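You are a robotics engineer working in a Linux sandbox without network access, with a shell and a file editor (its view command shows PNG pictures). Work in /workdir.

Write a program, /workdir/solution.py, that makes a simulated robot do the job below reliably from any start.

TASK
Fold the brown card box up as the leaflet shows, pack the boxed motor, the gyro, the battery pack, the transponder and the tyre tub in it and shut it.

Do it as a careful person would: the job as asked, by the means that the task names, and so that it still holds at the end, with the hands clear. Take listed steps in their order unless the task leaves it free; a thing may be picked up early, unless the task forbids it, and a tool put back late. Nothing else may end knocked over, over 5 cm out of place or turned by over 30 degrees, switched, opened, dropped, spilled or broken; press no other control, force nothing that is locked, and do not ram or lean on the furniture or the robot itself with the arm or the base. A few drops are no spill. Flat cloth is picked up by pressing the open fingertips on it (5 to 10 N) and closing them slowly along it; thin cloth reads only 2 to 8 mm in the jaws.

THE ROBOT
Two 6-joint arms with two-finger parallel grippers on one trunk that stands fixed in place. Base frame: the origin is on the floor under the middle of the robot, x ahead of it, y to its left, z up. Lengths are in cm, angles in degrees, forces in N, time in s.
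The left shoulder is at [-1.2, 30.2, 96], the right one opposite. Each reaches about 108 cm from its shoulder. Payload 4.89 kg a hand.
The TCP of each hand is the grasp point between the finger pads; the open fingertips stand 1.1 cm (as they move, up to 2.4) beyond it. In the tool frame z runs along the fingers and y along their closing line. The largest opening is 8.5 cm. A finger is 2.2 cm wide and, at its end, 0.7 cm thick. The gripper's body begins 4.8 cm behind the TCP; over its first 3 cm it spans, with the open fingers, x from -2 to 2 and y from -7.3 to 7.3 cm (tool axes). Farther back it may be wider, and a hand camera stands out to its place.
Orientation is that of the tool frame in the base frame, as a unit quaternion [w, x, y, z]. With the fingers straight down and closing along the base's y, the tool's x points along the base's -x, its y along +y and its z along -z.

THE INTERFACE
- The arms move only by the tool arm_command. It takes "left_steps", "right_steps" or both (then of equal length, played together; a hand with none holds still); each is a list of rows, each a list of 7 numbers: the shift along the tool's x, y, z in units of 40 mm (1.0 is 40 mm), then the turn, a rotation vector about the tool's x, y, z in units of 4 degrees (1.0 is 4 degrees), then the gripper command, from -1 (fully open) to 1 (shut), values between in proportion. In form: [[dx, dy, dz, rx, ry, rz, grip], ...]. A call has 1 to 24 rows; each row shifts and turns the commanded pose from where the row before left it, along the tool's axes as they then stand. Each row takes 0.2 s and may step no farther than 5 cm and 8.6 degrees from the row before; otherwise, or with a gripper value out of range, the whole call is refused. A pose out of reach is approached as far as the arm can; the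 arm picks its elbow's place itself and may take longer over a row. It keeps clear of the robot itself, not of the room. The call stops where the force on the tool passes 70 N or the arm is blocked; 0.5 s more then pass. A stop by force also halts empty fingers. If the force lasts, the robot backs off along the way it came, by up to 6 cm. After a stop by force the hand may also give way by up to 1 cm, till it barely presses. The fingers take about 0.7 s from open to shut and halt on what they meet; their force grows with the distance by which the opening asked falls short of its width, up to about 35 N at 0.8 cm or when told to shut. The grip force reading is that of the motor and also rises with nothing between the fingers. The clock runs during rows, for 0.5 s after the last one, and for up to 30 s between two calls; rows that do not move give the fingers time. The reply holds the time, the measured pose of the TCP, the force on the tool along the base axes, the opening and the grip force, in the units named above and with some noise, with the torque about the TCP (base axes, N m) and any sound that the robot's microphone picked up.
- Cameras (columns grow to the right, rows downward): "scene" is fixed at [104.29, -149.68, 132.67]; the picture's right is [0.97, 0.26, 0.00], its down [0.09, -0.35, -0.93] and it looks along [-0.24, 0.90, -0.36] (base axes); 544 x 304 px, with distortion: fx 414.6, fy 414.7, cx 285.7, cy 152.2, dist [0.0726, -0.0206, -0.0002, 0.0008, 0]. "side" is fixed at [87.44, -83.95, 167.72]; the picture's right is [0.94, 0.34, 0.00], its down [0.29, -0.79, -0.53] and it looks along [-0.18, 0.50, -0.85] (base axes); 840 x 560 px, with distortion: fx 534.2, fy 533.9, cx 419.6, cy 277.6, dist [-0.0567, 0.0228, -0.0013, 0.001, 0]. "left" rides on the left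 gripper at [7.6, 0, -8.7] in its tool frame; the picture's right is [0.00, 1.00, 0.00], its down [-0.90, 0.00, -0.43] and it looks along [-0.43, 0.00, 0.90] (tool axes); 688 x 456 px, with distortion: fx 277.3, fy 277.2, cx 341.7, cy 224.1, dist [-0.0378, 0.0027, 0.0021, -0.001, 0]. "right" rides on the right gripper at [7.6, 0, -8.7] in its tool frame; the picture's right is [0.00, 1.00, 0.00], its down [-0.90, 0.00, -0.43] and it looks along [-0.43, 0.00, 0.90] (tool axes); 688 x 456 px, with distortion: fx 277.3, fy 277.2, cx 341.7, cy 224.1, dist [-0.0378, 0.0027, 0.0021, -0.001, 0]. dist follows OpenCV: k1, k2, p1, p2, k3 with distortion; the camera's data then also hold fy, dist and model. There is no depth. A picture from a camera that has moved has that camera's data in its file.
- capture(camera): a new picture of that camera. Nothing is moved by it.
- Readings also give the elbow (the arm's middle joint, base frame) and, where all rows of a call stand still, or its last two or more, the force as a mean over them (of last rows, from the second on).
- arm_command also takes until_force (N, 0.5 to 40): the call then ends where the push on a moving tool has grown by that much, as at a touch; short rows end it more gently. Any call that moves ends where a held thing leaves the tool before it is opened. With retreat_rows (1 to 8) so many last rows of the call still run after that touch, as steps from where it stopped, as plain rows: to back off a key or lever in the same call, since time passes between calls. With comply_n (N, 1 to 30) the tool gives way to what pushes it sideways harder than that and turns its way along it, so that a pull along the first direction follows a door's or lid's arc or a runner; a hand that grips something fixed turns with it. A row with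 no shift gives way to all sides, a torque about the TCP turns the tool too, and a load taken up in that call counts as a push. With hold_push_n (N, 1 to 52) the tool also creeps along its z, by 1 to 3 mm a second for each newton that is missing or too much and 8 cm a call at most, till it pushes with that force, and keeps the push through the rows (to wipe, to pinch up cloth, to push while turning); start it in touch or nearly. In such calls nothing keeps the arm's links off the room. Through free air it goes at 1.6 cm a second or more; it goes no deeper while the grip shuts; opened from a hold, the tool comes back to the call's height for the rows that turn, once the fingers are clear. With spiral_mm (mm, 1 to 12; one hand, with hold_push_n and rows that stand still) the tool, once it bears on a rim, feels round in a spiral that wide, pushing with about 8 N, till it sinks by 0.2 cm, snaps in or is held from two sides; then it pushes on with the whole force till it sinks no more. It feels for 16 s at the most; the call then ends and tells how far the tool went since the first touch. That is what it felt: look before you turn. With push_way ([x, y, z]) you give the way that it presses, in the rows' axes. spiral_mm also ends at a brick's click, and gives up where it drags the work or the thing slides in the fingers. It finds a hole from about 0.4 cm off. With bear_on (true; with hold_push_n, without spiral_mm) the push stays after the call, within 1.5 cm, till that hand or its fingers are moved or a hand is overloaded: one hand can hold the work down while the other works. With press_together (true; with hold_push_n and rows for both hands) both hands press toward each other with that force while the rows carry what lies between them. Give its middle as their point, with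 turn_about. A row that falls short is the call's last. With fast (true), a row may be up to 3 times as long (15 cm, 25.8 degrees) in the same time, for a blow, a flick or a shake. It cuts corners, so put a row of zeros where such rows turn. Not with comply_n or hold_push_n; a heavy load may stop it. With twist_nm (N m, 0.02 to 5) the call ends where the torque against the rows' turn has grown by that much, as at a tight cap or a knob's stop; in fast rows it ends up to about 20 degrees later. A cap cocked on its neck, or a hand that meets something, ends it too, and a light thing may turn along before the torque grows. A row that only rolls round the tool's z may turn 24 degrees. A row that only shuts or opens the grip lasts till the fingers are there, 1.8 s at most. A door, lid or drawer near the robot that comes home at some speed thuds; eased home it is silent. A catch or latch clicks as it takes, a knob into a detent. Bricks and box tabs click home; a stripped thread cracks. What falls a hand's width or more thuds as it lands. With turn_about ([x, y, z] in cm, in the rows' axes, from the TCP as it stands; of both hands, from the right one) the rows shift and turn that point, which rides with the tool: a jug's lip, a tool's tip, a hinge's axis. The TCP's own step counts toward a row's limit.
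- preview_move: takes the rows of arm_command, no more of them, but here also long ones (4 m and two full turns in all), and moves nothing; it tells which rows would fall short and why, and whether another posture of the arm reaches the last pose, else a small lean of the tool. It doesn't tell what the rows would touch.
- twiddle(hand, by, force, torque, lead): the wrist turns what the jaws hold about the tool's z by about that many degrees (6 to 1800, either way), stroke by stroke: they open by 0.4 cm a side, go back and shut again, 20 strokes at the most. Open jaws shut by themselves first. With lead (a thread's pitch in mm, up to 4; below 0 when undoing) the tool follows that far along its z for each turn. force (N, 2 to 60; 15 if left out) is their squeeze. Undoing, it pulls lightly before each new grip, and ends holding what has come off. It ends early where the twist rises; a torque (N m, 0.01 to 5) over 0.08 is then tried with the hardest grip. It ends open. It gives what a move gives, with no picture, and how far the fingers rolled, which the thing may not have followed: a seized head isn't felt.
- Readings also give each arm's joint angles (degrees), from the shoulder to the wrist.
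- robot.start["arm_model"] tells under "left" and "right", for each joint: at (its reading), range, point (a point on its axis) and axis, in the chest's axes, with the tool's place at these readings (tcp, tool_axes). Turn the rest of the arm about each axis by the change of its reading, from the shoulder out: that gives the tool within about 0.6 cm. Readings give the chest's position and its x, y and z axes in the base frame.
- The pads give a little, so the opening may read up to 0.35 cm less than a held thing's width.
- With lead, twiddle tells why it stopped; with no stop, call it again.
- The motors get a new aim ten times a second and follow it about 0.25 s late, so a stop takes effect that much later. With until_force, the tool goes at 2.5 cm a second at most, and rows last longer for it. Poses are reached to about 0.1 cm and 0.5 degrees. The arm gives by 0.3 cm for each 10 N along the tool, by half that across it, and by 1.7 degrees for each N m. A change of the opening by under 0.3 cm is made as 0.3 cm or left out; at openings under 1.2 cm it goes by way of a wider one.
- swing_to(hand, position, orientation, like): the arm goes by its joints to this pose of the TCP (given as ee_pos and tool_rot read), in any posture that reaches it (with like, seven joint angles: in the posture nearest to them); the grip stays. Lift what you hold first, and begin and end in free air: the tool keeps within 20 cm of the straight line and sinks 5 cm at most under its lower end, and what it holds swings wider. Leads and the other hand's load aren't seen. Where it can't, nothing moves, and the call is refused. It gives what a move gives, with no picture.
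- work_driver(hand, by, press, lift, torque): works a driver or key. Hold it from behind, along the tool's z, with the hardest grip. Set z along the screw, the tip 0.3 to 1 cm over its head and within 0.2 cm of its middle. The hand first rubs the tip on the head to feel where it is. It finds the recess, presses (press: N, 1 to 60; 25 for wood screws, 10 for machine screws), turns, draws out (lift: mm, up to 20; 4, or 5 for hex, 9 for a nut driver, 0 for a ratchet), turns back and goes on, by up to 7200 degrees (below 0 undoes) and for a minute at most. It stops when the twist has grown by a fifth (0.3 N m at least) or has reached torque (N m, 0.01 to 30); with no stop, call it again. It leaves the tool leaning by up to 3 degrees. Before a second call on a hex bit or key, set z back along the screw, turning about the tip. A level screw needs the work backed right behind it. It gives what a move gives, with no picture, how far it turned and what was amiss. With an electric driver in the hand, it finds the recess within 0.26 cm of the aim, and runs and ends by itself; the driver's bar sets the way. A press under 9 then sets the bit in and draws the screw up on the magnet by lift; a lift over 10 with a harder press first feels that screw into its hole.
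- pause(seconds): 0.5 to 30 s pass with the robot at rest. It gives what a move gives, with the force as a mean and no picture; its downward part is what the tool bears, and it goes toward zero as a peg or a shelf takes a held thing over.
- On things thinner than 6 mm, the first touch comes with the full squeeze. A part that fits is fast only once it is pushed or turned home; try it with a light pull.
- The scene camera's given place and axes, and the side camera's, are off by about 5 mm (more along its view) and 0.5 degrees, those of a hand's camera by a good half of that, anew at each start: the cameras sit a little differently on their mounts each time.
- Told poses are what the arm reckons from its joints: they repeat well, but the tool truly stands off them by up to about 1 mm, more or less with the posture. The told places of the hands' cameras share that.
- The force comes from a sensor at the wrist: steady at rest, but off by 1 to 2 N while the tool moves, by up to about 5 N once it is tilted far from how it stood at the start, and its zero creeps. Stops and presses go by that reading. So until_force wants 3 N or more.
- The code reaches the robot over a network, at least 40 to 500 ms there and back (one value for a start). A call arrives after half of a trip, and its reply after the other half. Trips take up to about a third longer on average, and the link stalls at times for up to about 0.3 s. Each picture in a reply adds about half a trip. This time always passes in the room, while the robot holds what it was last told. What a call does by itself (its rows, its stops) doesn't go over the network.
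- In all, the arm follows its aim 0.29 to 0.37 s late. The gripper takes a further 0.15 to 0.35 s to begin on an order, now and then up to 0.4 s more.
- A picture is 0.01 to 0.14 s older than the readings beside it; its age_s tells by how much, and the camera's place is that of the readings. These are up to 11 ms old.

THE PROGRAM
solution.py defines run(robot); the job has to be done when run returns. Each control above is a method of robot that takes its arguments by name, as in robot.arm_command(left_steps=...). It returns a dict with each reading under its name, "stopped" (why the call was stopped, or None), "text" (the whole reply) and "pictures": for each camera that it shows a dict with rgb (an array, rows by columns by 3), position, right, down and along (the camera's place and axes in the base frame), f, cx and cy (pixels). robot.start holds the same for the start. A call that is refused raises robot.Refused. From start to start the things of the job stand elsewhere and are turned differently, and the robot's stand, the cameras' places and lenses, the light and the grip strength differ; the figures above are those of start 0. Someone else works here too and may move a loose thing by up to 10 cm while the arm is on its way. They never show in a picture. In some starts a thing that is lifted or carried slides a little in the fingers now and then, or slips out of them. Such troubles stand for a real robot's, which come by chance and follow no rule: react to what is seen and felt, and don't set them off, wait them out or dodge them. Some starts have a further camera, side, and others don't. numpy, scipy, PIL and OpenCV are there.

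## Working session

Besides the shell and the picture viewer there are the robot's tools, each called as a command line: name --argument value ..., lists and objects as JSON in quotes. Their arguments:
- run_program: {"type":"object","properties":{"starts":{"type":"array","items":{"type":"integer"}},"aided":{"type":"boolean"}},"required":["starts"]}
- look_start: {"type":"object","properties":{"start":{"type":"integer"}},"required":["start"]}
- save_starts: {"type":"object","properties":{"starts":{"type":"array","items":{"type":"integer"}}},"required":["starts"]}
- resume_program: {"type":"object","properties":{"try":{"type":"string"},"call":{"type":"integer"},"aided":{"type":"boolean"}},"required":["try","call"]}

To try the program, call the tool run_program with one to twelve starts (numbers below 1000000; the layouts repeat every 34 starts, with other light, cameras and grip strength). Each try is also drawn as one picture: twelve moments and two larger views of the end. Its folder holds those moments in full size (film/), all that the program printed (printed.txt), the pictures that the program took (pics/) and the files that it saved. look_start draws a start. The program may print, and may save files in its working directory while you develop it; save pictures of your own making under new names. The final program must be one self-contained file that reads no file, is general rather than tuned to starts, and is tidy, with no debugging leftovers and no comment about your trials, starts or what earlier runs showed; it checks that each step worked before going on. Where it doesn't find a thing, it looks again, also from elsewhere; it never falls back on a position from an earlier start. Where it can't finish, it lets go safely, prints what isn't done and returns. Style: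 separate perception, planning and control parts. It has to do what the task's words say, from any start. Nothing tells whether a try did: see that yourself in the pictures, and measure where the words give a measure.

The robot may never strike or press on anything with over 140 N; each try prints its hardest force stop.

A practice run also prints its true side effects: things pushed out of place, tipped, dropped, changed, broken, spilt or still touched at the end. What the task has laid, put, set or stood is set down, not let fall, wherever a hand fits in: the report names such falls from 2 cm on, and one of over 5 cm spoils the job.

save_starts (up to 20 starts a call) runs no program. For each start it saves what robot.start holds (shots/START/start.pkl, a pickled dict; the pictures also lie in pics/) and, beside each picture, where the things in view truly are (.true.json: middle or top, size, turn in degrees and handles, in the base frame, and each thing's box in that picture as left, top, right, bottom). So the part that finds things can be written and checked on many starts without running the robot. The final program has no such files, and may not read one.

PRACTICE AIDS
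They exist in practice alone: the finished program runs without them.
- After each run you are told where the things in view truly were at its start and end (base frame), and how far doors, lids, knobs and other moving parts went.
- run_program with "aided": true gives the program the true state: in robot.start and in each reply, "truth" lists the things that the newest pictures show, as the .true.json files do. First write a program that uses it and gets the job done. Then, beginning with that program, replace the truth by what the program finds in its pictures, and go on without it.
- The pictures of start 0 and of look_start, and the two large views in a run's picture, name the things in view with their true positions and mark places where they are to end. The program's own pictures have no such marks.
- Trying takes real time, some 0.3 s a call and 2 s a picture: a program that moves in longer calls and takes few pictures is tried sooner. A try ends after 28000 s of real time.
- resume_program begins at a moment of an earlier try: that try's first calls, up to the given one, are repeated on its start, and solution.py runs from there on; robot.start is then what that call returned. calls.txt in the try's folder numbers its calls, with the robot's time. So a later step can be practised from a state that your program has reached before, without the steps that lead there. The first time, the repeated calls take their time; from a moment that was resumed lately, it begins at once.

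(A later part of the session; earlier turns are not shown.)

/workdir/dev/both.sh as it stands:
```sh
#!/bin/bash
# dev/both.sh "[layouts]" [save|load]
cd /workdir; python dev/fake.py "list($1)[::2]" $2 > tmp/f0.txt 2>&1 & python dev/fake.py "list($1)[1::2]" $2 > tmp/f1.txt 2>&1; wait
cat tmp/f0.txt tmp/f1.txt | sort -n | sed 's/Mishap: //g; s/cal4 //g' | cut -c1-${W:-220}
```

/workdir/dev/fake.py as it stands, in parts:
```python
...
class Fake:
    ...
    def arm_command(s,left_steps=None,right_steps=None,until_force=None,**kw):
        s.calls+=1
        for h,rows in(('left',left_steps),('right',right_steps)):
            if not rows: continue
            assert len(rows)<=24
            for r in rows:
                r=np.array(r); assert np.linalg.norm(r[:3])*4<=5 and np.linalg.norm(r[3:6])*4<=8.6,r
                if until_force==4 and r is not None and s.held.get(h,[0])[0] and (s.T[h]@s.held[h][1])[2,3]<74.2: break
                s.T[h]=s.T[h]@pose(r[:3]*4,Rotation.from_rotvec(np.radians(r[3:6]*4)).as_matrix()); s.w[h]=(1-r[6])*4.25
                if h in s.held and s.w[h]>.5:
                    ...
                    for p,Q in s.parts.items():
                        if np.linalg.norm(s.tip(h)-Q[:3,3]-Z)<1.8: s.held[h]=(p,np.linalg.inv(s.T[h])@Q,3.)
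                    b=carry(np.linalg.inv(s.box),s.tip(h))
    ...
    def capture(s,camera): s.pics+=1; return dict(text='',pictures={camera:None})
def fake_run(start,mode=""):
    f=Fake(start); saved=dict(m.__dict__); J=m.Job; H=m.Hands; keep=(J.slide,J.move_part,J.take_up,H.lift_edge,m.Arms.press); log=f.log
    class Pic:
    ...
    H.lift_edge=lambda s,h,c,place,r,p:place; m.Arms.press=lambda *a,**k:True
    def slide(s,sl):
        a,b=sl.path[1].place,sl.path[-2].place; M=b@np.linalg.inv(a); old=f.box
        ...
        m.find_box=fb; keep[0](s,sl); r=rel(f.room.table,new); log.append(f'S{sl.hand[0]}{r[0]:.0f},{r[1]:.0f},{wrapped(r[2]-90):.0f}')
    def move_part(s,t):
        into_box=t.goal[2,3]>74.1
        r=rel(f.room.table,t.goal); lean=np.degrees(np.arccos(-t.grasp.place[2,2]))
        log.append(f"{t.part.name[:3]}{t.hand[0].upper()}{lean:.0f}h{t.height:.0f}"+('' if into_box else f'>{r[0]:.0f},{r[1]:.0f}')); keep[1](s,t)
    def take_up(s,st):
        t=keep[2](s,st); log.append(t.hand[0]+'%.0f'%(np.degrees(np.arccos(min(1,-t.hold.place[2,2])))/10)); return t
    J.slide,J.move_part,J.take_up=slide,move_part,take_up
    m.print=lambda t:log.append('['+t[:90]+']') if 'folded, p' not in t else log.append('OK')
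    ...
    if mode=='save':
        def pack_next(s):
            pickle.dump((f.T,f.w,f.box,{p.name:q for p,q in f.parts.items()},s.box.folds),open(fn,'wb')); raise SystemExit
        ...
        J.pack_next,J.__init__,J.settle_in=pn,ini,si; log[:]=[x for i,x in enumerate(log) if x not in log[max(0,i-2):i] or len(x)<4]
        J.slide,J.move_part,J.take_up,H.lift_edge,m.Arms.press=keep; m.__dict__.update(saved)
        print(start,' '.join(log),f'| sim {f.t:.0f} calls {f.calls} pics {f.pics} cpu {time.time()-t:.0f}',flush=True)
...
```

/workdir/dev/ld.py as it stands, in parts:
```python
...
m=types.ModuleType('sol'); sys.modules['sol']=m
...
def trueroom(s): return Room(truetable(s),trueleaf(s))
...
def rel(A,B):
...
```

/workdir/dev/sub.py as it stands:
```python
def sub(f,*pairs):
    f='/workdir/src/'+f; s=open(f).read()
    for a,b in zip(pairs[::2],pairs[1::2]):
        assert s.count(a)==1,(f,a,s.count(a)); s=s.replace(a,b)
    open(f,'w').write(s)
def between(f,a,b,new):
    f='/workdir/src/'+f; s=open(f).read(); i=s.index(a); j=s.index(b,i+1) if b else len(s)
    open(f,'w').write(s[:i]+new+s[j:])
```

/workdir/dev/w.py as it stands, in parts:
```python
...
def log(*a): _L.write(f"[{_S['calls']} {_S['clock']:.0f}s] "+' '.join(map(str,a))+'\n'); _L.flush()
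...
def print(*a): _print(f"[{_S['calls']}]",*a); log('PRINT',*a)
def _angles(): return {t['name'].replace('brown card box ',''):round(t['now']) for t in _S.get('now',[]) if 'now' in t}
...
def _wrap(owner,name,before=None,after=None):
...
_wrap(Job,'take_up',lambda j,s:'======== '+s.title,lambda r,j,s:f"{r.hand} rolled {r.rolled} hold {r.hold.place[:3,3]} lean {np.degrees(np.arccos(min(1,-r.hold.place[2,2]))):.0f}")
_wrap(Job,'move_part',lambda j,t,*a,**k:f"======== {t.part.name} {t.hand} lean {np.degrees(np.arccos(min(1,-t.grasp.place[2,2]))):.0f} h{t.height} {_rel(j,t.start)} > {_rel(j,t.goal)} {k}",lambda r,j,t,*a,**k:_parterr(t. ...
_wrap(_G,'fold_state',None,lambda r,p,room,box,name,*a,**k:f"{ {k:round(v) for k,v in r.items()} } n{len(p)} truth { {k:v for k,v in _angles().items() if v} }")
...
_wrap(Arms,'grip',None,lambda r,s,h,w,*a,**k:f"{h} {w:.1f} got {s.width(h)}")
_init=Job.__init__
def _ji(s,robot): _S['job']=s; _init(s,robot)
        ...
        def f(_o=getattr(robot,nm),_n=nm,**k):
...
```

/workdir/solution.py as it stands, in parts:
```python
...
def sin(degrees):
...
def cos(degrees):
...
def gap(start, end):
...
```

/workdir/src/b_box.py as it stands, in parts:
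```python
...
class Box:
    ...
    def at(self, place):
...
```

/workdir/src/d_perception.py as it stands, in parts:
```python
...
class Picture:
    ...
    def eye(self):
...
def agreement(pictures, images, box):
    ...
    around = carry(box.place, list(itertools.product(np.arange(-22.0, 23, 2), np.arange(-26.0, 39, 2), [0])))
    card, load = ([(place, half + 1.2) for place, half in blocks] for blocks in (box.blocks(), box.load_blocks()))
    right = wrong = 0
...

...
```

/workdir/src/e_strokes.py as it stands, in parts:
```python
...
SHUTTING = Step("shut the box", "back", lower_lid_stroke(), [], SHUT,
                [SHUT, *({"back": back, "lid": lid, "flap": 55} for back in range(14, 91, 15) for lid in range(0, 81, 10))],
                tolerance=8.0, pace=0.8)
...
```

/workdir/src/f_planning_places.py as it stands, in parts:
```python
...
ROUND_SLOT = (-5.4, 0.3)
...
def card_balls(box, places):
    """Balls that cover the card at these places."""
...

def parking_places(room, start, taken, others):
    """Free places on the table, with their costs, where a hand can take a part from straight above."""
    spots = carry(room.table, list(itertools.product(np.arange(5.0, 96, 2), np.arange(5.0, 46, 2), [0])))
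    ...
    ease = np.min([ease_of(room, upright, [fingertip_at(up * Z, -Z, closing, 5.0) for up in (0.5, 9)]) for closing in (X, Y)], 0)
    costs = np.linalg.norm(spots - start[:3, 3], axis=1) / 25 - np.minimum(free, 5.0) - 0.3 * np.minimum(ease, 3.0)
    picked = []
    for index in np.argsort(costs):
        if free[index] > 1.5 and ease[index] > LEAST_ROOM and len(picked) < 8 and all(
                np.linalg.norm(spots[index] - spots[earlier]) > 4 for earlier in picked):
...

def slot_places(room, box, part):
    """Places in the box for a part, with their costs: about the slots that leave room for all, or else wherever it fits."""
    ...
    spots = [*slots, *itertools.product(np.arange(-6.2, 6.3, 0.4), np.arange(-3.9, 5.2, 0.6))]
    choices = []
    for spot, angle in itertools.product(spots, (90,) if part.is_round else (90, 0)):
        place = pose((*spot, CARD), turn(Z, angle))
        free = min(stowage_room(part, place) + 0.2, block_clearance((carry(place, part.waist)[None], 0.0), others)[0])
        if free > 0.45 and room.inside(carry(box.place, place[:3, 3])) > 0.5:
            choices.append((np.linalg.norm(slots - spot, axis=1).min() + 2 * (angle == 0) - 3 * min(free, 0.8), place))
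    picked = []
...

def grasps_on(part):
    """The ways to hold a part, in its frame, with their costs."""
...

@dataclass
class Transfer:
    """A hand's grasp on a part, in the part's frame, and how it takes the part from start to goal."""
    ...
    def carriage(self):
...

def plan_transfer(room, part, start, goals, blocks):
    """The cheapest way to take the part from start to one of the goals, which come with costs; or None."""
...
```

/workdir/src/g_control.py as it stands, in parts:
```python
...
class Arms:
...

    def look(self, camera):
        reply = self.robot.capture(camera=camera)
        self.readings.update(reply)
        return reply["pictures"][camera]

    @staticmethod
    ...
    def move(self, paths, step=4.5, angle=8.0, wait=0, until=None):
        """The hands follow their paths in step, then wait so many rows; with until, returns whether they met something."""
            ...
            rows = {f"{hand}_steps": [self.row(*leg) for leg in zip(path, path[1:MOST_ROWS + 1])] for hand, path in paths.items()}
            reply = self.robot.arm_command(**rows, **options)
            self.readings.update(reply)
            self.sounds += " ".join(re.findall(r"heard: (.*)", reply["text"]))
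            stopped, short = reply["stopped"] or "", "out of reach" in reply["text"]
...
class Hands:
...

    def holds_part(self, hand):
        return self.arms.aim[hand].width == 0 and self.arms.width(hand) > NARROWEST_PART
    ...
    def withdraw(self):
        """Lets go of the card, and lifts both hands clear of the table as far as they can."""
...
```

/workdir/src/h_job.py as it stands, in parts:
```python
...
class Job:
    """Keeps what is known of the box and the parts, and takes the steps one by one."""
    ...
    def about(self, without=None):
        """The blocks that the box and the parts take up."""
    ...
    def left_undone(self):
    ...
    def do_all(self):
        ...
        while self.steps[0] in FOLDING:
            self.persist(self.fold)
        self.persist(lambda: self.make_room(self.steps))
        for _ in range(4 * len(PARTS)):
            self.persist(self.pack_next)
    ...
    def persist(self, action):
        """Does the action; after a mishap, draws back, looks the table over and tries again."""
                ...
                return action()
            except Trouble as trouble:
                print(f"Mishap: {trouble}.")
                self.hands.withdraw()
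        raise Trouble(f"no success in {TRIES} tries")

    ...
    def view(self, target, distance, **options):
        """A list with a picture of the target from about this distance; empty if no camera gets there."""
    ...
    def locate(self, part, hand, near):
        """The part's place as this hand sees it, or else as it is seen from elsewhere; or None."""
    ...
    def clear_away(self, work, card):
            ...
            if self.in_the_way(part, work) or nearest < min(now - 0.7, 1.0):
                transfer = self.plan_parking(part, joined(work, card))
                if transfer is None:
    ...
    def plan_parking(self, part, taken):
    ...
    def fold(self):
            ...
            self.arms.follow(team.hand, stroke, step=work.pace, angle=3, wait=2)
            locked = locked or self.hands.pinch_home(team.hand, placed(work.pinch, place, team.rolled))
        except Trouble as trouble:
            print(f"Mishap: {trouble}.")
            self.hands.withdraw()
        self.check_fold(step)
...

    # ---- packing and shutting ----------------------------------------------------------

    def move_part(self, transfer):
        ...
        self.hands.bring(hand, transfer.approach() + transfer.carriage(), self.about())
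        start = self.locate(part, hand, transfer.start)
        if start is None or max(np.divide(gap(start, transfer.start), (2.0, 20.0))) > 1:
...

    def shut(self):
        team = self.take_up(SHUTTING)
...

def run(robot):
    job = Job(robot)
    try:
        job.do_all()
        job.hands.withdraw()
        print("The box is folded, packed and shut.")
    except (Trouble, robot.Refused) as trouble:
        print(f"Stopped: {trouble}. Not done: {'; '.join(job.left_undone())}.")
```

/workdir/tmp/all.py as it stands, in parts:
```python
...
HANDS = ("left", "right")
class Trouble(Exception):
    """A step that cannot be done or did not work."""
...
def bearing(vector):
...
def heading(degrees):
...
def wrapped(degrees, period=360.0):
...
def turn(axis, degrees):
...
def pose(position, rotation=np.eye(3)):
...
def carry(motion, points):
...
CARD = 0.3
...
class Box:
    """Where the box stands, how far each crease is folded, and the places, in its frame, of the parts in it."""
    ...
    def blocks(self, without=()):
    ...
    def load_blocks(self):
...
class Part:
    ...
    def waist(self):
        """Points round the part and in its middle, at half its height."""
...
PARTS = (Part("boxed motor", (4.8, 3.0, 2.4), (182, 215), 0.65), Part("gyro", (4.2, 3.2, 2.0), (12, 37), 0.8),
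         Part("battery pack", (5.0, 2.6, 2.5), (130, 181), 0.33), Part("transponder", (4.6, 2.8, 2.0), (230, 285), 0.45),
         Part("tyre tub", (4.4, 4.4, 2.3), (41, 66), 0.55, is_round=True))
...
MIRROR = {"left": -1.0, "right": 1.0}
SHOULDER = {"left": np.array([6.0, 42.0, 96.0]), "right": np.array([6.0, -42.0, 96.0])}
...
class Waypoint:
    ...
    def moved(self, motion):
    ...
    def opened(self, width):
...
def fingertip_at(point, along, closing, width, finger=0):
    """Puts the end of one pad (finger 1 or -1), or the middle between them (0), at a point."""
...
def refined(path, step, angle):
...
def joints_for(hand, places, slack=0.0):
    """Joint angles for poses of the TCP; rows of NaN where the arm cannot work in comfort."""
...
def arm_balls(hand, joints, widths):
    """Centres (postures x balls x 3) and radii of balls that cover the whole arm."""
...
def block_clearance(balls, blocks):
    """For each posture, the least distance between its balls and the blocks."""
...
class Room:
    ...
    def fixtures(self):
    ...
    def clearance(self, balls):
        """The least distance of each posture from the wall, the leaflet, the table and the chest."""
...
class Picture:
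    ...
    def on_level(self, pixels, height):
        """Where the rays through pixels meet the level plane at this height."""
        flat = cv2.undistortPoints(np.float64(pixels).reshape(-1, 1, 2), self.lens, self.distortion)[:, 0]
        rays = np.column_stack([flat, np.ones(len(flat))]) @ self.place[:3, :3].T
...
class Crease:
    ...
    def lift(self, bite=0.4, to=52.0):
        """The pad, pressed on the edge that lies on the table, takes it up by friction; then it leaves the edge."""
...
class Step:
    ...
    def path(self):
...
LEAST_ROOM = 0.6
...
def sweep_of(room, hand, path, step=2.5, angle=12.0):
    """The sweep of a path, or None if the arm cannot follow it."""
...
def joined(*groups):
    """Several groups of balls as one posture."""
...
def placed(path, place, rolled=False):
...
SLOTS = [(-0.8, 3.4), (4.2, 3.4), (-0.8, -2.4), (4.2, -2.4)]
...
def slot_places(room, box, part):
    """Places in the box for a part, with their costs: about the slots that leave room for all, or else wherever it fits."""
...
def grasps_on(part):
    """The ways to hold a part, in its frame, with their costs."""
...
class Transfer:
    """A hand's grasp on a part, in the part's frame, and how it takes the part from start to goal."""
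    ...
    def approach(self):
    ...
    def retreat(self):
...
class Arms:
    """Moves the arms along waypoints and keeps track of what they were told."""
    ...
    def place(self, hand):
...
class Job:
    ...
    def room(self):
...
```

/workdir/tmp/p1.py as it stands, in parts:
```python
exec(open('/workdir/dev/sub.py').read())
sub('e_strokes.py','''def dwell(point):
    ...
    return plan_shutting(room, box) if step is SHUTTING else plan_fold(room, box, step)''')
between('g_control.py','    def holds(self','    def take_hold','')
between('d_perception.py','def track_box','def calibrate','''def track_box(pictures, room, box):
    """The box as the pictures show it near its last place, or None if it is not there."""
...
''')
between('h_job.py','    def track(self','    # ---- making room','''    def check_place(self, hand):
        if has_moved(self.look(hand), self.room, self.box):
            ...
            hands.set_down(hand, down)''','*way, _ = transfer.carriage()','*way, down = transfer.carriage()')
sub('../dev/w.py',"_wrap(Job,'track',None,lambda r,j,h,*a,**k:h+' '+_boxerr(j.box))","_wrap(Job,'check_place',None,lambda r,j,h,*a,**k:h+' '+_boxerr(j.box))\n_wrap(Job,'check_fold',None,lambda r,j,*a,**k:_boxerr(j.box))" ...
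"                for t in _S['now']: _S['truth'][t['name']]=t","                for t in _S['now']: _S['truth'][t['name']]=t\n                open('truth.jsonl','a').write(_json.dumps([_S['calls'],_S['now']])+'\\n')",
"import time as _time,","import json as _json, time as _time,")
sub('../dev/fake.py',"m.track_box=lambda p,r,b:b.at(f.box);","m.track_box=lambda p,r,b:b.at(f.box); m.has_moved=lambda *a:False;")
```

```bash
cd /workdir; cat /tmp/bash_jobs.1000/dc0aea3db1af/stdout; cat > dev/a.py <<'E'
from ld import *
for s in range(34):
    if not os.path.exists(f'/workdir/tmp/pk{s}.pkl'): print(s,'none'); continue
    T,w,bp,parts,folds=pickle.load(open(f'/workdir/tmp/pk{s}.pkl','rb')); room=trueroom(s); out=''
    for p in PARTS:
        q=parts[p.name]; d={h:np.linalg.norm((q[:3,3]-SHOULDER[h])[:2]) for h in HANDS}; h=min(d,key=d.get)
        if d[h]>97:
            off=wrapped(bearing(q[:3,3]-SHOULDER[h])+MIRROR[h]*-7.5-bearing(q[:3,0]),90)
            out+=f" | {p.name[:3]} {h[0]}{d[h]:.0f} off {off:.0f} at {rel(room.table,q)[:2].round()}"
    if out: print(s,out)
E
cd dev; python a.py
```

```text
4 tyrR0h5>7,31 Sl42,14,22 Sr39,12,24 Sr38,12,24 r3 l4 r0 [the right arm has no free way.] l0 r0 l0 l3 l3 r3 r4 r4 | sim 744 calls 233 pics 49 cpu 25
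11 tyrR0h5>7,31 Sl42,14,22 Sr39,12,24 Sr38,12,24 r3 l4 r0 [the right arm has no free way.] l0 r0 l0 l3 l3 r3 r4 r4 | sim 744 calls 232 pics 49 cpu 26
26 Sl54,15,9 Sl54,14,9 l4 Sl53,9,9 Sl52,8,9 l4 l4 l0 r0 l2 l3 tyrR0h5>7,25 [the right arm has no free way.] [Stopped: no success in 5 tries. Not done: roll the front wall over the ears; fold the left] | sim 533 calls 163
28 traR0h5>9,29 tyrR0h5>7,21 [the right arm has no free way.] [Stopped: no success in 5 tries. Not done: fold the left side up; fold the right side up; t] | sim 81 calls 22 pics 12 cpu 108
0  | box r102 off -34 at [94. 22.]
1  | bat r102 off -43 at [89. 18.]
2  | bat r98 off 13 at [87. 26.]
3  | gyr r106 off -14 at [89. 25.] | bat r102 off 28 at [80. 28.]
4  | gyr l99 off -24 at [85. 16.] | bat l104 off 44 at [89. 41.]
5  | gyr r102 off -45 at [80. 37.]
6  | gyr r102 off -5 at [83. 34.] | bat r104 off -19 at [76. 43.]
7  | bat r102 off -4 at [79. 37.]
8  | bat r100 off -40 at [86. 29.]
9  | box r103 off 25 at [82. 27.] | bat r99 off -11 at [92. 11.]
10  | gyr r100 off -7 at [85. 30.]
11  | box l98 off -42 at [82.  7.]
12  | bat r97 off 34 at [79. 32.]
13  | gyr r106 off -39 at [91. 33.]
16  | gyr r99 off -29 at [76. 27.]
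20  | box r106 off 17 at [81. 41.] | gyr r98 off 18 at [93. 17.] | bat r105 off -6 at [90. 32.]
21  | box r104 off -10 at [95. 25.]
22  | box r103 off 20 at [86. 34.]
23  | bat r100 off -36 at [88. 22.]
24  | box r102 off 24 at [79. 38.] | gyr r103 off -2 at [91. 28.]
26 none
27  | box r97 off 15 at [81. 30.] | bat r99 off -37 at [88. 25.]
28 none
29  | bat r105 off 35 at [81. 41.]
30  | gyr r101 off -44 at [82. 34.]
31  | gyr r105 off 36 at [89. 33.] | bat r97 off -1 at [94. 15.]
32  | gyr r97 off -17 at [86. 25.] | bat r105 off -27 at [94. 28.]
33  | gyr r100 off 39 at [85. 29.] | bat r106 off -20 at [95. 27.]
```

```bash
cd /workdir; cat > dev/a.py <<'E'
from ld import *
for s in (14,8,1,23,3):
    T,w,bp,parts,folds=pickle.load(open(f'/workdir/tmp/pk{s}.pkl','rb')); room=trueroom(s); box=Box(bp,folds); tub=PARTS[4]
    box.load={p:pose((*sl,CARD),turn(Z,90)) for p,sl in zip(PARTS,SLOTS)}; blocks=box.blocks()+box.load_blocks(); start=parts[tub.name]
    t=time.time(); goals=slot_places(room,box,tub); print(s,rel(room.table,bp),rel(room.table,start),len(goals),time.time()-t,[(round(c,1),rel(bp,g)[:2]) for c,g in goals[::12]])
    def why(h,path):
        sw=sweep_of(room,h,path,2.)
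        return 'ik' if not sw else 'room' if sw.room<LEAST_ROOM else 'blk' if block_clearance(sw.balls,blocks).min()<-.3 else 'ok'
    for h in HANDS:
        print(' ',h,'take',Counter((round(c*30),why(h,Transfer(tub,h,g,1.4,start,None).approach())) for c,g in grasps_on(tub) if c<1.1))
        print(' ',h,'put',Counter((round(c*30),why(h,Transfer(tub,h,g,1.4,start,goals[0][1]).retreat())) for c,g in grasps_on(tub) if c<1.1))
E
cd dev; python a.py | sed 's/Counter//; s/np.float64//g; s/array//g' | cut -c1-260
```

```text
14 [46.81 13.7  89.73] [  7.  23. -61.] 48 0.03813886642456055 [((-2.4), ([-5.4,  0.3])), ((-0.6), ([-5.4, -1.5])), ((-0.6), ([-5.4,  2.1])), ((1.2), ([-5.4,  3.9]))]
  left take ({(15, 'ok'): 23, (30, 'ok'): 19, (0, 'ok'): 12, (30, 'room'): 4, (15, 'ik'): 1, (30, 'ik'): 1})
  left put ({(15, 'ik'): 15, (30, 'ik'): 15, (0, 'ik'): 12, (30, 'blk'): 7, (15, 'blk'): 5, (15, 'ok'): 4, (30, 'ok'): 2})
  right take ({(15, 'ok'): 22, (30, 'ok'): 22, (0, 'ok'): 11, (15, 'ik'): 2, (30, 'ik'): 2, (0, 'ik'): 1})
  right put ({(30, 'blk'): 16, (15, 'ok'): 12, (15, 'blk'): 12, (30, 'ok'): 8, (0, 'ok'): 6, (0, 'blk'): 6})
8 [44.85 13.71 92.  ] [  5.  23. 157.] 48 0.03658437728881836 [((-2.4), ([-5.4,  0.3])), ((-0.6), ([-5.4, -1.5])), ((-0.6), ([-5.4,  2.1])), ((1.2), ([-5.4,  3.9]))]
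  left take ({(15, 'ok'): 24, (30, 'ok'): 19, (0, 'ok'): 12, (30, 'ik'): 3, (30, 'room'): 2})
  left put ({(15, 'ik'): 13, (30, 'ik'): 13, (0, 'ik'): 12, (30, 'blk'): 7, (15, 'ok'): 6, (15, 'blk'): 5, (30, 'ok'): 4})
  right take ({(15, 'ok'): 24, (30, 'ok'): 23, (0, 'ok'): 12, (30, 'ik'): 1})
  right put ({(30, 'blk'): 15, (15, 'ok'): 12, (15, 'blk'): 12, (30, 'ok'): 8, (0, 'ok'): 6, (0, 'blk'): 6, (30, 'ik'): 1})
1 [ 48.7    9.42 101.27] [17.05 32.13 53.  ] 48 0.0356602668762207 [((-2.4), ([-5.4,  0.3])), ((-0.6), ([-5.4, -1.5])), ((-0.6), ([-5.4,  2.1])), ((1.2), ([-5.4,  3.9]))]
  left take ({(15, 'ok'): 17, (30, 'ok'): 16, (0, 'ok'): 11, (30, 'room'): 7, (15, 'room'): 6, (0, 'ik'): 1, (15, 'ik'): 1, (30, 'ik'): 1})
  left put ({(15, 'ik'): 17, (30, 'ik'): 17, (0, 'ik'): 12, (15, 'blk'): 5, (30, 'blk'): 5, (15, 'ok'): 2, (30, 'ok'): 2})
  right take ({(15, 'ok'): 20, (30, 'ok'): 14, (0, 'ok'): 11, (30, 'ik'): 9, (15, 'ik'): 3, (15, 'room'): 1, (30, 'room'): 1, (0, 'ik'): 1})
  right put ({(30, 'blk'): 14, (15, 'ok'): 12, (15, 'blk'): 10, (30, 'ok'): 8, (0, 'ok'): 6, (0, 'blk'): 5, (15, 'ik'): 2, (30, 'ik'): 2, (0, 'ik'): 1})
23 [ 50.47  12.28 100.  ] [22.14 25.82 65.  ] 48 0.03649282455444336 [((-2.4), ([-5.4,  0.3])), ((-0.6), ([-5.4, -1.5])), ((-0.6), ([-5.4,  2.1])), ((1.2), ([-5.4,  3.9]))]
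  left take ({(15, 'ok'): 24, (30, 'ok'): 16, (0, 'ok'): 12, (30, 'room'): 8})
  left put ({(15, 'ik'): 21, (30, 'ik'): 17, (0, 'ik'): 12, (30, 'blk'): 5, (15, 'blk'): 3, (30, 'ok'): 2})
  right take ({(15, 'ok'): 22, (30, 'ok'): 21, (0, 'ok'): 11, (15, 'ik'): 2, (30, 'ik'): 2, (30, 'room'): 1, (0, 'ik'): 1})
  right put ({(30, 'blk'): 14, (15, 'ok'): 12, (15, 'blk'): 10, (30, 'ok'): 8, (0, 'ok'): 6, (0, 'blk'): 5, (15, 'ik'): 2, (30, 'ik'): 2, (0, 'ik'): 1})
3 [ 50.42   8.05 100.27] [  13.52    8.8  -110.  ] 48 0.03820490837097168 [((-2.4), ([-5.4,  0.3])), ((-0.6), ([-5.4, -1.5])), ((-0.6), ([-5.4,  2.1])), ((1.2), ([-5.4,  3.9]))]
  left take ({(15, 'ok'): 22, (30, 'ok'): 22, (0, 'ok'): 11, (15, 'ik'): 2, (30, 'ik'): 2, (0, 'ik'): 1})
  left put ({(15, 'ik'): 21, (30, 'ik'): 17, (0, 'ik'): 12, (30, 'blk'): 5, (15, 'blk'): 3, (30, 'ok'): 2})
  right take ({(15, 'ok'): 22, (30, 'ok'): 22, (0, 'ok'): 11, (15, 'ik'): 2, (30, 'ik'): 2, (0, 'ik'): 1})
  right put ({(30, 'blk'): 14, (15, 'ok'): 12, (15, 'blk'): 10, (30, 'ok'): 8, (0, 'ok'): 6, (0, 'blk'): 5, (15, 'ik'): 2, (30, 'ik'): 2, (0, 'ik'): 1})
```

```bash
cd /workdir; python - <<'E'
exec(open('/workdir/dev/sub.py').read())
sub('../dev/fake.py',"""('' if into_box else f'>{r[0]:.0f},{r[1]:.0f}')""","""('@%.0f,%.0f,%.0f'%tuple(rel(f.box,t.goal)*(1,1,1/90)) if into_box else f'>{r[0]:.0f},{r[1]:.0f}')""")
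E
dev/both.sh "[14,8]" load
```

```text
8 boxR0h8@-1,3,1 traL0h8@4,3,1 batR30h8@-1,-2,-0 gyrR15h8@-5,2,2 tyrL0h5>5,23 [Stopped: the parts do not go into the box. Not done: pack the tyre tub; raise the lid; shu] | sim 472 calls 189 pics 44 cpu 51
14 gyrR15h8@-1,3,1 batR15h8@4,-1,-1 boxR0h8@-1,-2,1 traR0h8@-5,-1,-1 tyrL0h5>7,23 [Stopped: the parts do not go into the box. Not done: pack the tyre tub; raise the lid; shu] | sim 482 calls 192 pics 44 cpu 27
```

```bash
cd /workdir; python - <<'E'
exec(open('/workdir/dev/sub.py').read())
sub('f_planning_places.py','''def parking_places(room, start, taken, others):
    """Free places on the table, with their costs, where a hand can take a part from straight above."""''','''def parking_places(room, start, near, taken, others):
    """Free places on the table, with their costs, not far from the point near; a hand can take a part there from above."""''',
'np.linalg.norm(spots - start[:3, 3], axis=1) / 25','np.linalg.norm(spots - near, axis=1) / 25','len(picked) < 8 and','len(picked) < 12 and')
between('f_planning_places.py','def slot_places','    choices = []','''def slot_places(room, box, part, leeway):
    """Places in the box for a part, with their costs, within leeway of the slots that leave room for all."""
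    slots, others = np.array([ROUND_SLOT] if part.is_round else SLOTS), box.at(np.eye(4)).load_blocks()
    spots = [*slots, *itertools.product(np.arange(-6.2, 6.3, 0.4), np.arange(-3.9, 5.2, 0.6))]
''')
sub('f_planning_places.py','''        place = pose((*spot, CARD), turn(Z, angle))
''','''        place, off = pose((*spot, CARD), turn(Z, angle)), np.linalg.norm(slots - spot, axis=1).min() + 2 * (angle == 0)
''','''        if free > 0.45 and room''','''        if off < leeway and free > 0.45 and room''','''(np.linalg.norm(slots - spot, axis=1).min() + 2 * (angle == 0) - 3 * min(free, 0.8), place)''','(off - 3 * min(free, 0.8), place)')
between('f_planning_places.py','def grasps_on','@dataclass\nclass Transfer','''def grasp_on(part, angle, lean, depth=np.inf):
    """The fingers close along angle, and reach no farther than depth beyond the part's near end."""
    closing, ahead = heading(angle), np.copysign(1, lean) * heading(angle + 90)
    half_length = part.size[0 if abs(sin(angle)) > 0.7 else 1] / 2
    reach, lean = min(0.8 * abs(sin(lean)), depth - half_length), abs(lean)
    sides = part.waist[part.waist @ ahead < reach + 2.6] @ closing
    tip = reach * ahead + (sides.min() + sides.max()) / 2 * closing + (0.75 + 0.8 * sin(lean)) * Z
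    return fingertip_at(tip, ahead * sin(lean) - Z * cos(lean), closing, np.ptp(sides))


def grasps_on(part, rough=False):
    """The ways to hold a part, in its frame, with their costs; rough ones reach farther, but may turn it."""
    angles = range(0, 360, 30 if part.is_round else 90)
    grasps = [(abs(lean) / 30, grasp_on(part, angle, lean)) for angle in angles for lean in (0, 15, -15, 30, -30, 44, -44, 56, -56)]
    for angle, twist, lean, depth in itertools.product(angles, (0, 12, -12, 24, -24), (44, -44, 56, -56), (2.0, 1.3)):
        if rough and not (part.is_round and (twist or depth < 2)):
            grasps.append((5 - depth + abs(twist) / 12 + abs(lean) / 30, grasp_on(part, angle + twist, lean, depth)))
    return [(cost + (grasp.width > part.size[1] + 1), grasp) for cost, grasp in grasps]


''')
between('f_planning_places.py','def plan_transfer',None,'''def plan_transfers(room, part, start, goals, blocks, rough=False):
    """Yields ways to take the part from start to one of the goals, which come with costs; the cheapest first."""
    def is_clear(hand, path):
        sweep = sweep_of(room, hand, path, 2.0)
        return sweep and sweep.room > LEAST_ROOM and block_clearance(sweep.balls, blocks).min() > -0.3

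    def passes_over(transfer):
        corners = carry(np.linalg.inv(transfer.grasp.place), part.corners)
        high = np.array([carry(point.place, corners) for point in refined(transfer.carriage()[1:3], 1.0, 12)])
        return block_clearance((high, 0.0), blocks + room.fixtures()).min() > 1.8

    choices = []
    for hand, (cost, grasp) in itertools.product(HANDS, grasps_on(part, rough) if goals else []):
        takes = (Transfer(part, hand, grasp, spare, start, start) for spare in (2.6, 1.4))
        take = next((take for take in takes if is_clear(hand, take.approach())), None)
        if take:
            ends = joints_for(hand, [goal @ grasp.place for _, goal in goals])
            choices += [(cost - take.spare / 2 + more + gap(start, goal)[1] / 300, replace(take, goal=goal))
                        for (more, goal), end in zip(goals, ends) if np.isfinite(end).all()]
    for _, transfer in sorted(choices, key=lambda choice: choice[0])[:1500]:
        if is_clear(transfer.hand, transfer.retreat()):
            lifts = (replace(transfer, height=height) for height in (5.0, 8.5, 13.0, 18.0))
            yield from itertools.islice((lift for lift in lifts if passes_over(lift) and is_clear(lift.hand, lift.carriage())), 1)


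def plan_fetchings(room, part, start, stops, goals, blocks):
    """Yields ways to take the part to one of the stops, from which it can then be taken on to one of the goals."""
    leads_on = {}
    for transfer in plan_transfers(room, part, start, stops if goals else [], blocks, rough=True):
        stop = transfer.goal[:3, 3 if part.is_round else slice(4)].tobytes()
        if stop not in leads_on:
            leads_on[stop] = next(plan_transfers(room, part, transfer.goal, goals, blocks), None)
        if leads_on[stop]:
            yield transfer
''')
between('h_job.py','''                transfer = self.plan_parking(part, joined(work, card))''','    def slide(','''                goals = self.parking_places(part, place[:3, 3], joined(work, card))
                if not self.move_part(plan_transfers(self.room, part, place, goals, self.about(part), rough=True)):
                    raise Trouble(f"the {part.name} cannot be taken out of the way")

    def parking_places(self, part, near, taken):
        return parking_places(self.room, self.loose[part], near, taken, [place for each, place in self.loose.items() if each != part])

''')
between('h_job.py','    def move_part(','        start = self.locate(','''    def move_part(self, transfers):
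        """Does the first of the transfers for which the hand has a free way; returns whether there was one."""
        hitches = Counter()
        for transfer in transfers:
            if hitches[transfer.hand] < 3 and self.hands.reach(transfer.hand, transfer.approach() + transfer.carriage(), self.about()):
                self.carry_out(transfer)
                return True
            hitches[transfer.hand] += 1
        return False

    def carry_out(self, transfer):
        part, hand = transfer.part, transfer.hand
''')
between('h_job.py','    def pack_next(','    def shut(','''    def packings(self, part, leeway):
        """Ways to put the part into the box, and then ways to bring it to where a hand can do that."""
        start, blocks = self.loose[part], self.about(part)
        slots = slot_places(self.room, self.box, part, leeway)
        yield from plan_transfers(self.room, part, start, slots, blocks)
        stops = self.parking_places(part, (start + self.box.place)[:3, 3] / 2, card_balls(self.box, [self.box.place]))
        yield from plan_fetchings(self.room, part, start, stops, slots, blocks)

    def pack_next(self):
        """Takes one more part toward the box: the nearest first, the round one last, and to a slot if one is free."""
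        parts = sorted(self.loose, key=lambda part: (part.is_round, gap(self.loose[part], self.box.place)[0]))
        if parts and not any(self.move_part(self.packings(part, leeway)) for part in parts for leeway in (0.8, np.inf)):
            raise Trouble(f"no hand can take the {parts[0].name}")

''')
sub('../dev/fake.py','J.slide,J.move_part,J.take_up,H.lift_edge,m.Arms.press); log','J.slide,J.carry_out,J.take_up,H.lift_edge,m.Arms.press); log','J.slide,J.move_part,J.take_up=slide','J.slide,J.carry_out,J.take_up=slide','J.slide,J.move_part,J.take_up,H.lift_edge,m.Arms.press=keep','J.slide,J.carry_out,J.take_up,H.lift_edge,m.Arms.press=keep','Q[:3,3]-Z)<1.8','Q[:3,3]-Z)<2.2')
sub('../dev/w.py',"_wrap(Job,'move_part'","_wrap(Job,'carry_out'")
E
dev/both.sh "[s for s in range(34) if s not in (26,28)]" load | sed 's/calls.*cpu/cpu/'
```

```text
0 gyrR15h8@-1,3,1 batR15h8@4,3,1 traR0h8@-1,-2,1 boxR30h8@4,-2,-1 tyrR0h8@-5,0,1 l3 l3 OK | sim 262 cpu 7
1 boxR15h8@-1,3,-1 gyrR0h8@4,3,-1 traR0h8@-1,-2,1 batR44h5>69,13 batR0h8@4,-2,-1 tyrR0h8@-5,0,-1 l3 l3 OK | sim 306 cpu 8
2 boxR0h8@-1,3,1 traL0h8@4,3,1 batR30h8@-1,-2,-1 gyrR15h8@4,-2,1 tyrR0h8@-5,0,-0 l3 l3 OK | sim 276 cpu 7
3 boxR0h8@-1,3,-1 traR0h8@4,3,1 batR44h5>67,17 batR0h8@-1,-2,1 gyrR44h5>69,17 gyrR0h8@4,-2,-1 tyrR0h8@-5,0,2 l3 l3 OK | sim 325 cpu 8
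4 traR0h8@-1,3,-1 boxL15h8@4,3,-1 gyrL30h8@-1,-2,1 tyrR0h8@-5,0,1 [no hand can take the battery pack.] [Stopped: no success in 5 tries. Not done: pack the battery pack; raise the lid; shut the b] | sim 177 calls 55 pics 
5 batR15h8@-1,3,-1 boxR0h8@4,3,1 gyrR44h8@-1,-2,-1 traR0h8@4,-2,-1 tyrR0h8@-5,0,-0 l3 l3 OK | sim 275 cpu 8
6 boxR15h8@-1,3,-1 traR0h8@4,3,-1 gyrR30h8@-1,-2,-1 tyrR0h8@-5,0,2 [no hand can take the battery pack.] [Stopped: no success in 5 tries. Not done: pack the battery pack; raise the lid; shut the b] | sim 159 calls 51 pics
7 traL0h8@-1,3,-1 gyrR0h8@4,3,-1 batR44h5>65,25 batR0h8@-1,-2,-1 boxR30h8@4,-2,1 tyrR0h8@-5,0,0 l3 l3 OK | sim 291 cpu 9
8 boxR0h8@-1,3,1 traL0h8@4,3,1 batR30h5>65,21 batR0h8@-1,-2,1 gyrR15h8@4,-2,1 tyrL15h8@-5,0,1 l3 l3 OK | sim 308 cpu 10
9 gyrR0h8@-1,3,1 boxR44h5>65,17 boxR0h8@4,3,-1 batR30h8@-1,-2,-1 traR0h8@4,-2,-1 tyrR0h8@-5,0,-2 l3 l3 OK | sim 295 cpu 9
10 boxR15h8@-1,3,1 batR0h8@4,3,1 gyrR30h8@-1,-2,-1 traR0h8@4,-2,-1 tyrR0h8@-5,0,1 l3 l3 OK | sim 265 cpu 8
11 traR0h8@-1,3,-1 boxL30h8@4,3,-1 batL15h5>59,19 batL0h8@-1,-2,-1 tyrR0h8@-5,0,0 [no hand can take the gyro.] [Stopped: no success in 5 tries. Not done: pack the gyro; raise the lid; shut the box.] | sim 203 calls 62 pi
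12 gyrR0h8@-1,3,-1 traR0h8@4,3,-1 batR30h8@-1,-2,-1 boxR15h5>65,19 boxR0h8@4,-2,1 tyrR0h8@-5,0,1 l3 l3 OK | sim 285 cpu 9
13 batR0h8@-1,3,1 boxR15h8@4,3,1 traR0h8@-1,-2,-1 gyrR44h5>67,23 gyrR0h8@4,-2,1 tyrR0h8@-5,0,1 l3 l3 OK | sim 292 cpu 9
14 gyrR15h8@-1,3,1 batR15h5>65,21 batR0h8@4,3,-1 boxR0h8@-1,-2,1 traR0h8@4,-2,-1 tyrR0h8@-5,0,-2 l3 l3 OK | sim 310 cpu 9
15 boxR0h8@-1,3,1 traL0h8@4,3,-1 batR15h8@-1,-2,1 gyrR15h8@4,-2,-1 tyrL0h8@-5,0,-2 l3 l3 OK | sim 290 cpu 7
16 batR0h8@-1,3,-1 gyrR30h8@4,3,-1 boxR30h8@-1,-2,1 traR0h8@4,-2,-1 tyrR0h8@-5,0,1 l3 l3 OK | sim 301 cpu 8
17 gyrR0h8@-1,3,1 batR15h8@4,3,-1 traR0h8@-1,-2,1 boxR15h8@4,-2,-1 tyrR0h8@-5,0,0 l3 l3 OK | sim 274 cpu 8
18 batR0h8@-1,3,1 gyrR0h8@4,3,1 boxR15h8@-1,-2,1 traR0h13@4,-2,-1 tyrR0h8@-5,0,-1 l3 l3 OK | sim 266 cpu 9
19 gyrR15h8@-1,3,1 boxR15h8@4,3,1 traR0h8@-1,-2,1 batR0h8@4,-2,1 tyrR0h8@-5,0,-1 l3 l3 OK | sim 279 cpu 7
20 traL0h8@-1,3,-1 gyrR30h8@4,3,1 batR44h8@-1,-2,1 tyrL0h8@-5,0,-0 [no hand can take the boxed motor.] [Stopped: no success in 5 tries. Not done: pack the boxed motor; raise the lid; shut the bo] | sim 155 calls 52 pics 
21 gyrR15h8@-1,3,-1 traL0h8@4,3,1 batR15h8@-1,-2,1 boxR44h5>71,19 boxR0h8@4,-2,-1 tyrR0h8@-5,0,-2 l3 l3 OK | sim 310 cpu 9
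22 gyrR0h8@-1,3,-1 batR15h8@4,3,-1 traR0h8@-1,-2,-1 boxR44h5>67,23 boxR0h8@4,-2,-1 tyrR0h13@-5,0,-1 l3 l3 OK | sim 310 cpu 11
23 gyrR0h8@-1,3,-1 boxR0h8@4,3,-1 batR30h5>69,17 batR0h8@-1,-2,-1 traR0h8@4,-2,-1 tyrR0h8@-5,0,-0 l3 l3 OK | sim 278 cpu 12
24 batR0h8@-1,3,1 boxR44h5>67,25 boxR0h8@4,3,-1 traR0h8@-1,-2,-1 gyrR30h5>71,21 gyrR0h8@4,-2,1 tyrR0h8@-5,0,-1 l3 l3 OK | sim 331 cpu 10
25 traL0h8@-1,3,1 gyrR15h8@4,3,1 batR15h8@-1,-2,1 boxR15h8@4,-2,1 tyrL0h8@-5,0,-0 r3 r3 OK | sim 267 cpu 5
27 gyrR0h8@-1,3,-1 traL0h8@4,3,1 boxR30h8@-1,-2,1 batR30h8@4,-2,-1 tyrR0h8@-5,0,2 l3 l3 OK | sim 287 cpu 7
29 traR0h8@-1,3,-1 boxR15h8@4,3,1 gyrR30h8@-1,-2,-1 batR56h13>63,25 batR0h8@4,-2,1 tyrR0h8@-5,0,-2 l3 l3 OK | sim 308 cpu 10
30 batR15h8@-1,3,1 boxR0h8@4,3,-1 gyrR44h8@-1,-2,1 traR0h8@4,-2,-1 tyrR0h8@-5,0,-1 l3 l3 OK | sim 267 cpu 8
31 boxR0h8@-1,3,-1 traR0h8@4,3,-1 gyrR56h5>69,23 gyrR0h8@-1,-2,-1 batR15h5>73,15 batR0h8@4,-2,-1 tyrR0h8@-5,0,-1 l3 l3 OK | sim 315 cpu 9
32 boxR0h8@-1,3,1 gyrR15h5>69,19 gyrR0h8@4,3,-1 traR0h8@-1,-2,-1 batR44h5>73,21 batR0h8@4,-2,1 tyrR0h8@-5,0,-2 l3 l3 OK | sim 333 cpu 9
33 traR0h8@-1,3,-1 boxR0h8@4,3,-1 gyrR30h8@-1,-2,-1 batR44h8@4,-2,1 tyrR0h8@-5,0,-0 l3 l3 OK | sim 255 cpu 7
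```

```bash
cd /workdir; (python dev/fake.py "[26,28]" > tmp/f2.txt 2>&1 &); cat > dev/a.py <<'E'
from ld import *
for s,k in ((4,2),(6,2),(11,1),(20,0)):
    T,w,bp,parts,folds=pickle.load(open(f'/workdir/tmp/pk{s}.pkl','rb')); room=trueroom(s); part=PARTS[k]; start=parts[part.name]
    print(s,part.name,rel(room.table,start),'leaflet',rel(room.table,room.leaflet),{h:np.linalg.norm((start[:3,3]-SHOULDER[h])[:2]).round(1) for h in HANDS})
    res=[]
    for h in HANDS:
      for angle,lean,depth in itertools.product(range(0,360,6),(30,38,44,50,56,62,68,-30,-38,-44,-50,-56,-62,-68),(2.,1.3)):
        g=grasp_on(part,angle,lean,depth).moved(start); g=g.opened(g.width+1.4); q=joints_for(h,[g.place],slack=14)
        if np.isfinite(q).all():
            b=arm_balls(h,q,g.width); c,r=b
            res.append((q[0,2],room.clearance(b)[0],h,wrapped(angle,90),lean,depth,[round(block_clearance(b,[f])[0],1) for f in room.fixtures()],round((c[0,4:,2]-r[4:]).min()-74,1),q[0].round()))
    res.sort(key=lambda r:-min(r[0]/8-1,r[1]))
    for r in res[:5]: print('   elbow %.0f room %.1f'%r[:2],*r[2:])
E
cd dev; python a.py | sed 's/np.float64//g; s/array//g' | cut -c1-260
```

```text
4 battery pack [ 88.6  41.4 -29. ] leaflet [50.  34.8  0. ] {'left': (103.6), 'right': (142.2)}
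   elbow 4 room -4.3 left -12.0 -50 1.3 [(5.0), (-4.3)] 0.4 [ -8.  96.   4. 141. 120.  29.]
   elbow 4 room -4.3 left -12.0 50 1.3 [(5.0), (-4.3)] 3.2 [  -8.   96.    4.  141.  120. -151.]
   elbow 20 room -4.5 left -18.0 50 1.3 [(3.7), (-4.5)] 3.2 [  -9.   88.   20.  153.  115. -157.]
   elbow 20 room -4.5 left -18.0 -50 1.3 [(3.7), (-4.5)] 0.4 [ -9.  88.  20. 153. 115.  23.]
   elbow 20 room -4.5 left -18.0 -56 1.3 [(4.6), (-4.5)] -1.1 [ -9.  90.  20. 161. 118.  21.]
6 battery pack [ 76.17  42.98 155.  ] leaflet [50.  34.8  0. ] {'left': (124.0), 'right': (104.1)}
   elbow 12 room -1.3 right 30.0 62 1.3 [(6.9), (-1.3)] 0.7 [-10.  95.  12. 150.  40. 140.]
   elbow 16 room -1.3 right 30.0 56 1.3 [(6.8), (-1.3)] 2.0 [-10.  91.  16. 144.  44. 136.]
   elbow 14 room -1.4 right 30.0 50 1.3 [(6.8), (-1.4)] 3.2 [ -9.  90.  14. 135.  49. 133.]
   elbow 14 room -1.4 right 30.0 -50 1.3 [(6.8), (-1.4)] 0.4 [ -9.  90.  14. 135.  49. -47.]
   elbow 10 room -1.4 right 30.0 56 2.0 [(6.2), (-1.4)] 2.0 [ -9.  94.  10. 141.  45. 137.]
11 gyro [ 82.4  36.8 118. ] leaflet [50.  34.8  0. ] {'left': (96.9), 'right': (134.5)}
   elbow 22 room 1.7 left 42.0 50 1.3 [(12.2), (1.7)] 3.2 [  -3.   85.   22.  132.  135. -123.]
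   elbow 20 room 2.2 left 42.0 56 1.3 [(12.3), (2.2)] 2.1 [  -2.   88.   20.  137.  140. -125.]
   elbow 22 room 1.4 left 42.0 -50 1.3 [(12.2), (1.7)] 0.5 [ -3.  85.  22. 132. 135.  57.]
   elbow 18 room 1.6 left 42.0 56 2.0 [(11.6), (1.6)] 2.1 [  -2.   89.   18.  136.  140. -126.]
   elbow 26 room 1.2 left 36.0 62 1.3 [(11.9), (1.2)] 0.8 [  -1.   88.   26.  155.  142. -138.]
20 boxed motor [  81.4    41.29 -154.  ] leaflet [51.97 33.34  5.  ] {'left': (128.8), 'right': (106.0)}
   elbow 18 room 0.7 right -36.0 56 1.3 [(8.4), (0.7)] 2.0 [-10.  91.  18. 155.  54. 150.]
   elbow 16 room 0.6 right -36.0 50 1.3 [(8.3), (0.6)] 3.2 [-10.  90.  16. 146.  57. 148.]
   elbow 16 room 0.6 right -36.0 -50 1.3 [(8.3), (0.6)] 0.4 [-10.  90.  16. 146.  57. -32.]
   elbow 11 room 0.5 right -36.0 56 2.0 [(7.7), (0.5)] 2.0 [-10.  94.  11. 152.  54. 151.]
   elbow 17 room 0.1 right -42.0 -50 2.0 [(7.2), (0.1)] 0.4 [ -8.  89.  17. 150.  62. -26.]
```

```bash
cd /workdir; cat tmp/f2.txt | cut -c1-400; python - <<'E'
exec(open('/workdir/dev/sub.py').read())
between('h_job.py','    def shut(',None,'''
def run(robot):
    job = Job(robot)
    try:
        job.do_all()
        print("The box is folded, packed and shut.")
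    except Trouble as trouble:
        print(f"Stopped: {trouble}. Not done: {'; '.join(job.left_undone())}.")
    finally:
        job.hands.withdraw()
''')
sub('h_job.py','''        self.persist(self.fold)
        self.persist(self.shut)
''','''        while self.steps:
            self.persist(self.fold)
''','''placed(work.pinch, place, team.rolled))
''','''placed(work.pinch, place, team.rolled))
            if team.together:
                self.hands.work_together({hand: placed(path, place) for hand, path in team.together.items()})
''','            except Trouble as trouble:\n                print(f"Mishap: {trouble}.")\n                self.hands.withdraw()\n        raise','            except (Trouble, ValueError) as trouble:\n                print(f"Mishap: {trouble}.")\n                self.hands.withdraw()\n        raise',
'# ---- packing and shutting ----------------------------------------------------------','# ---- packing -----------------------------------------------------------------------')
sub('g_control.py','''    def holds_part(self''','''    def work_together(self, paths):
        """Both hands, the holding one too, go on along their paths in step."""
        self.hold = None
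        self.arms.move(paths, step=0.35, angle=2, wait=8)

    def holds_part(self''','''            reply = self.robot.arm_command(**rows, **options)
            self.readings.update(reply)
''','''            reply = self.call(self.robot.arm_command, **rows, **options)
''','''    def look(self, camera):
        reply = self.robot.capture(camera=camera)
        self.readings.update(reply)
        return reply["pictures"][camera]
''','''    def call(self, control, **arguments):
        try:
            reply = control(**arguments)
        except self.robot.Refused as refusal:
            raise Trouble(f"the robot refused: {refusal}") from refusal
        self.readings.update(reply)
        return reply

    def look(self, camera):
        return self.call(self.robot.capture, camera=camera)["pictures"][camera]
''')
sub('d_perception.py','''([(place, half + 1.2) for place, half in blocks] for blocks in (box.blocks(), box.load_blocks()))''','''([(place, half + max(1.2, 0.4 * (place - box.place)[2, 3])) for place, half in blocks]
                  for blocks in (box.blocks(), box.load_blocks()))''')
sub('../dev/w.py','''_init=Job.__init__''','''_cf=Job.check_fold
def _cf2(s,step):
    try: _cf(s,step)
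    finally:
        if step is SHUTTING:
            un=[]
            for k in range(3):
                for p in s.view(carry(s.box.place,(0,0,4)),30,unlike=un): un.append(s.arms.place(p.camera))
            log('extra views',_angles())
Job.check_fold=_cf2
_init=Job.__init__''')
E
W=400 dev/both.sh "[0,25]" load; dev/mk.sh dev/w.py
```

```text
0 gyrR15h8@-1,3,1 batR15h8@4,3,1 traR0h8@-1,-2,1 boxR30h8@4,-2,-1 tyrR0h8@-5,0,1 l3 l3 OK | sim 262 calls 84 pics 21 cpu 11
25 traL0h8@-1,3,1 gyrR15h8@4,3,1 batR15h8@-1,-2,1 boxR15h8@4,-2,1 tyrL0h8@-5,0,-0 r3 r3 OK | sim 267 calls 86 pics 21 cpu 8
```

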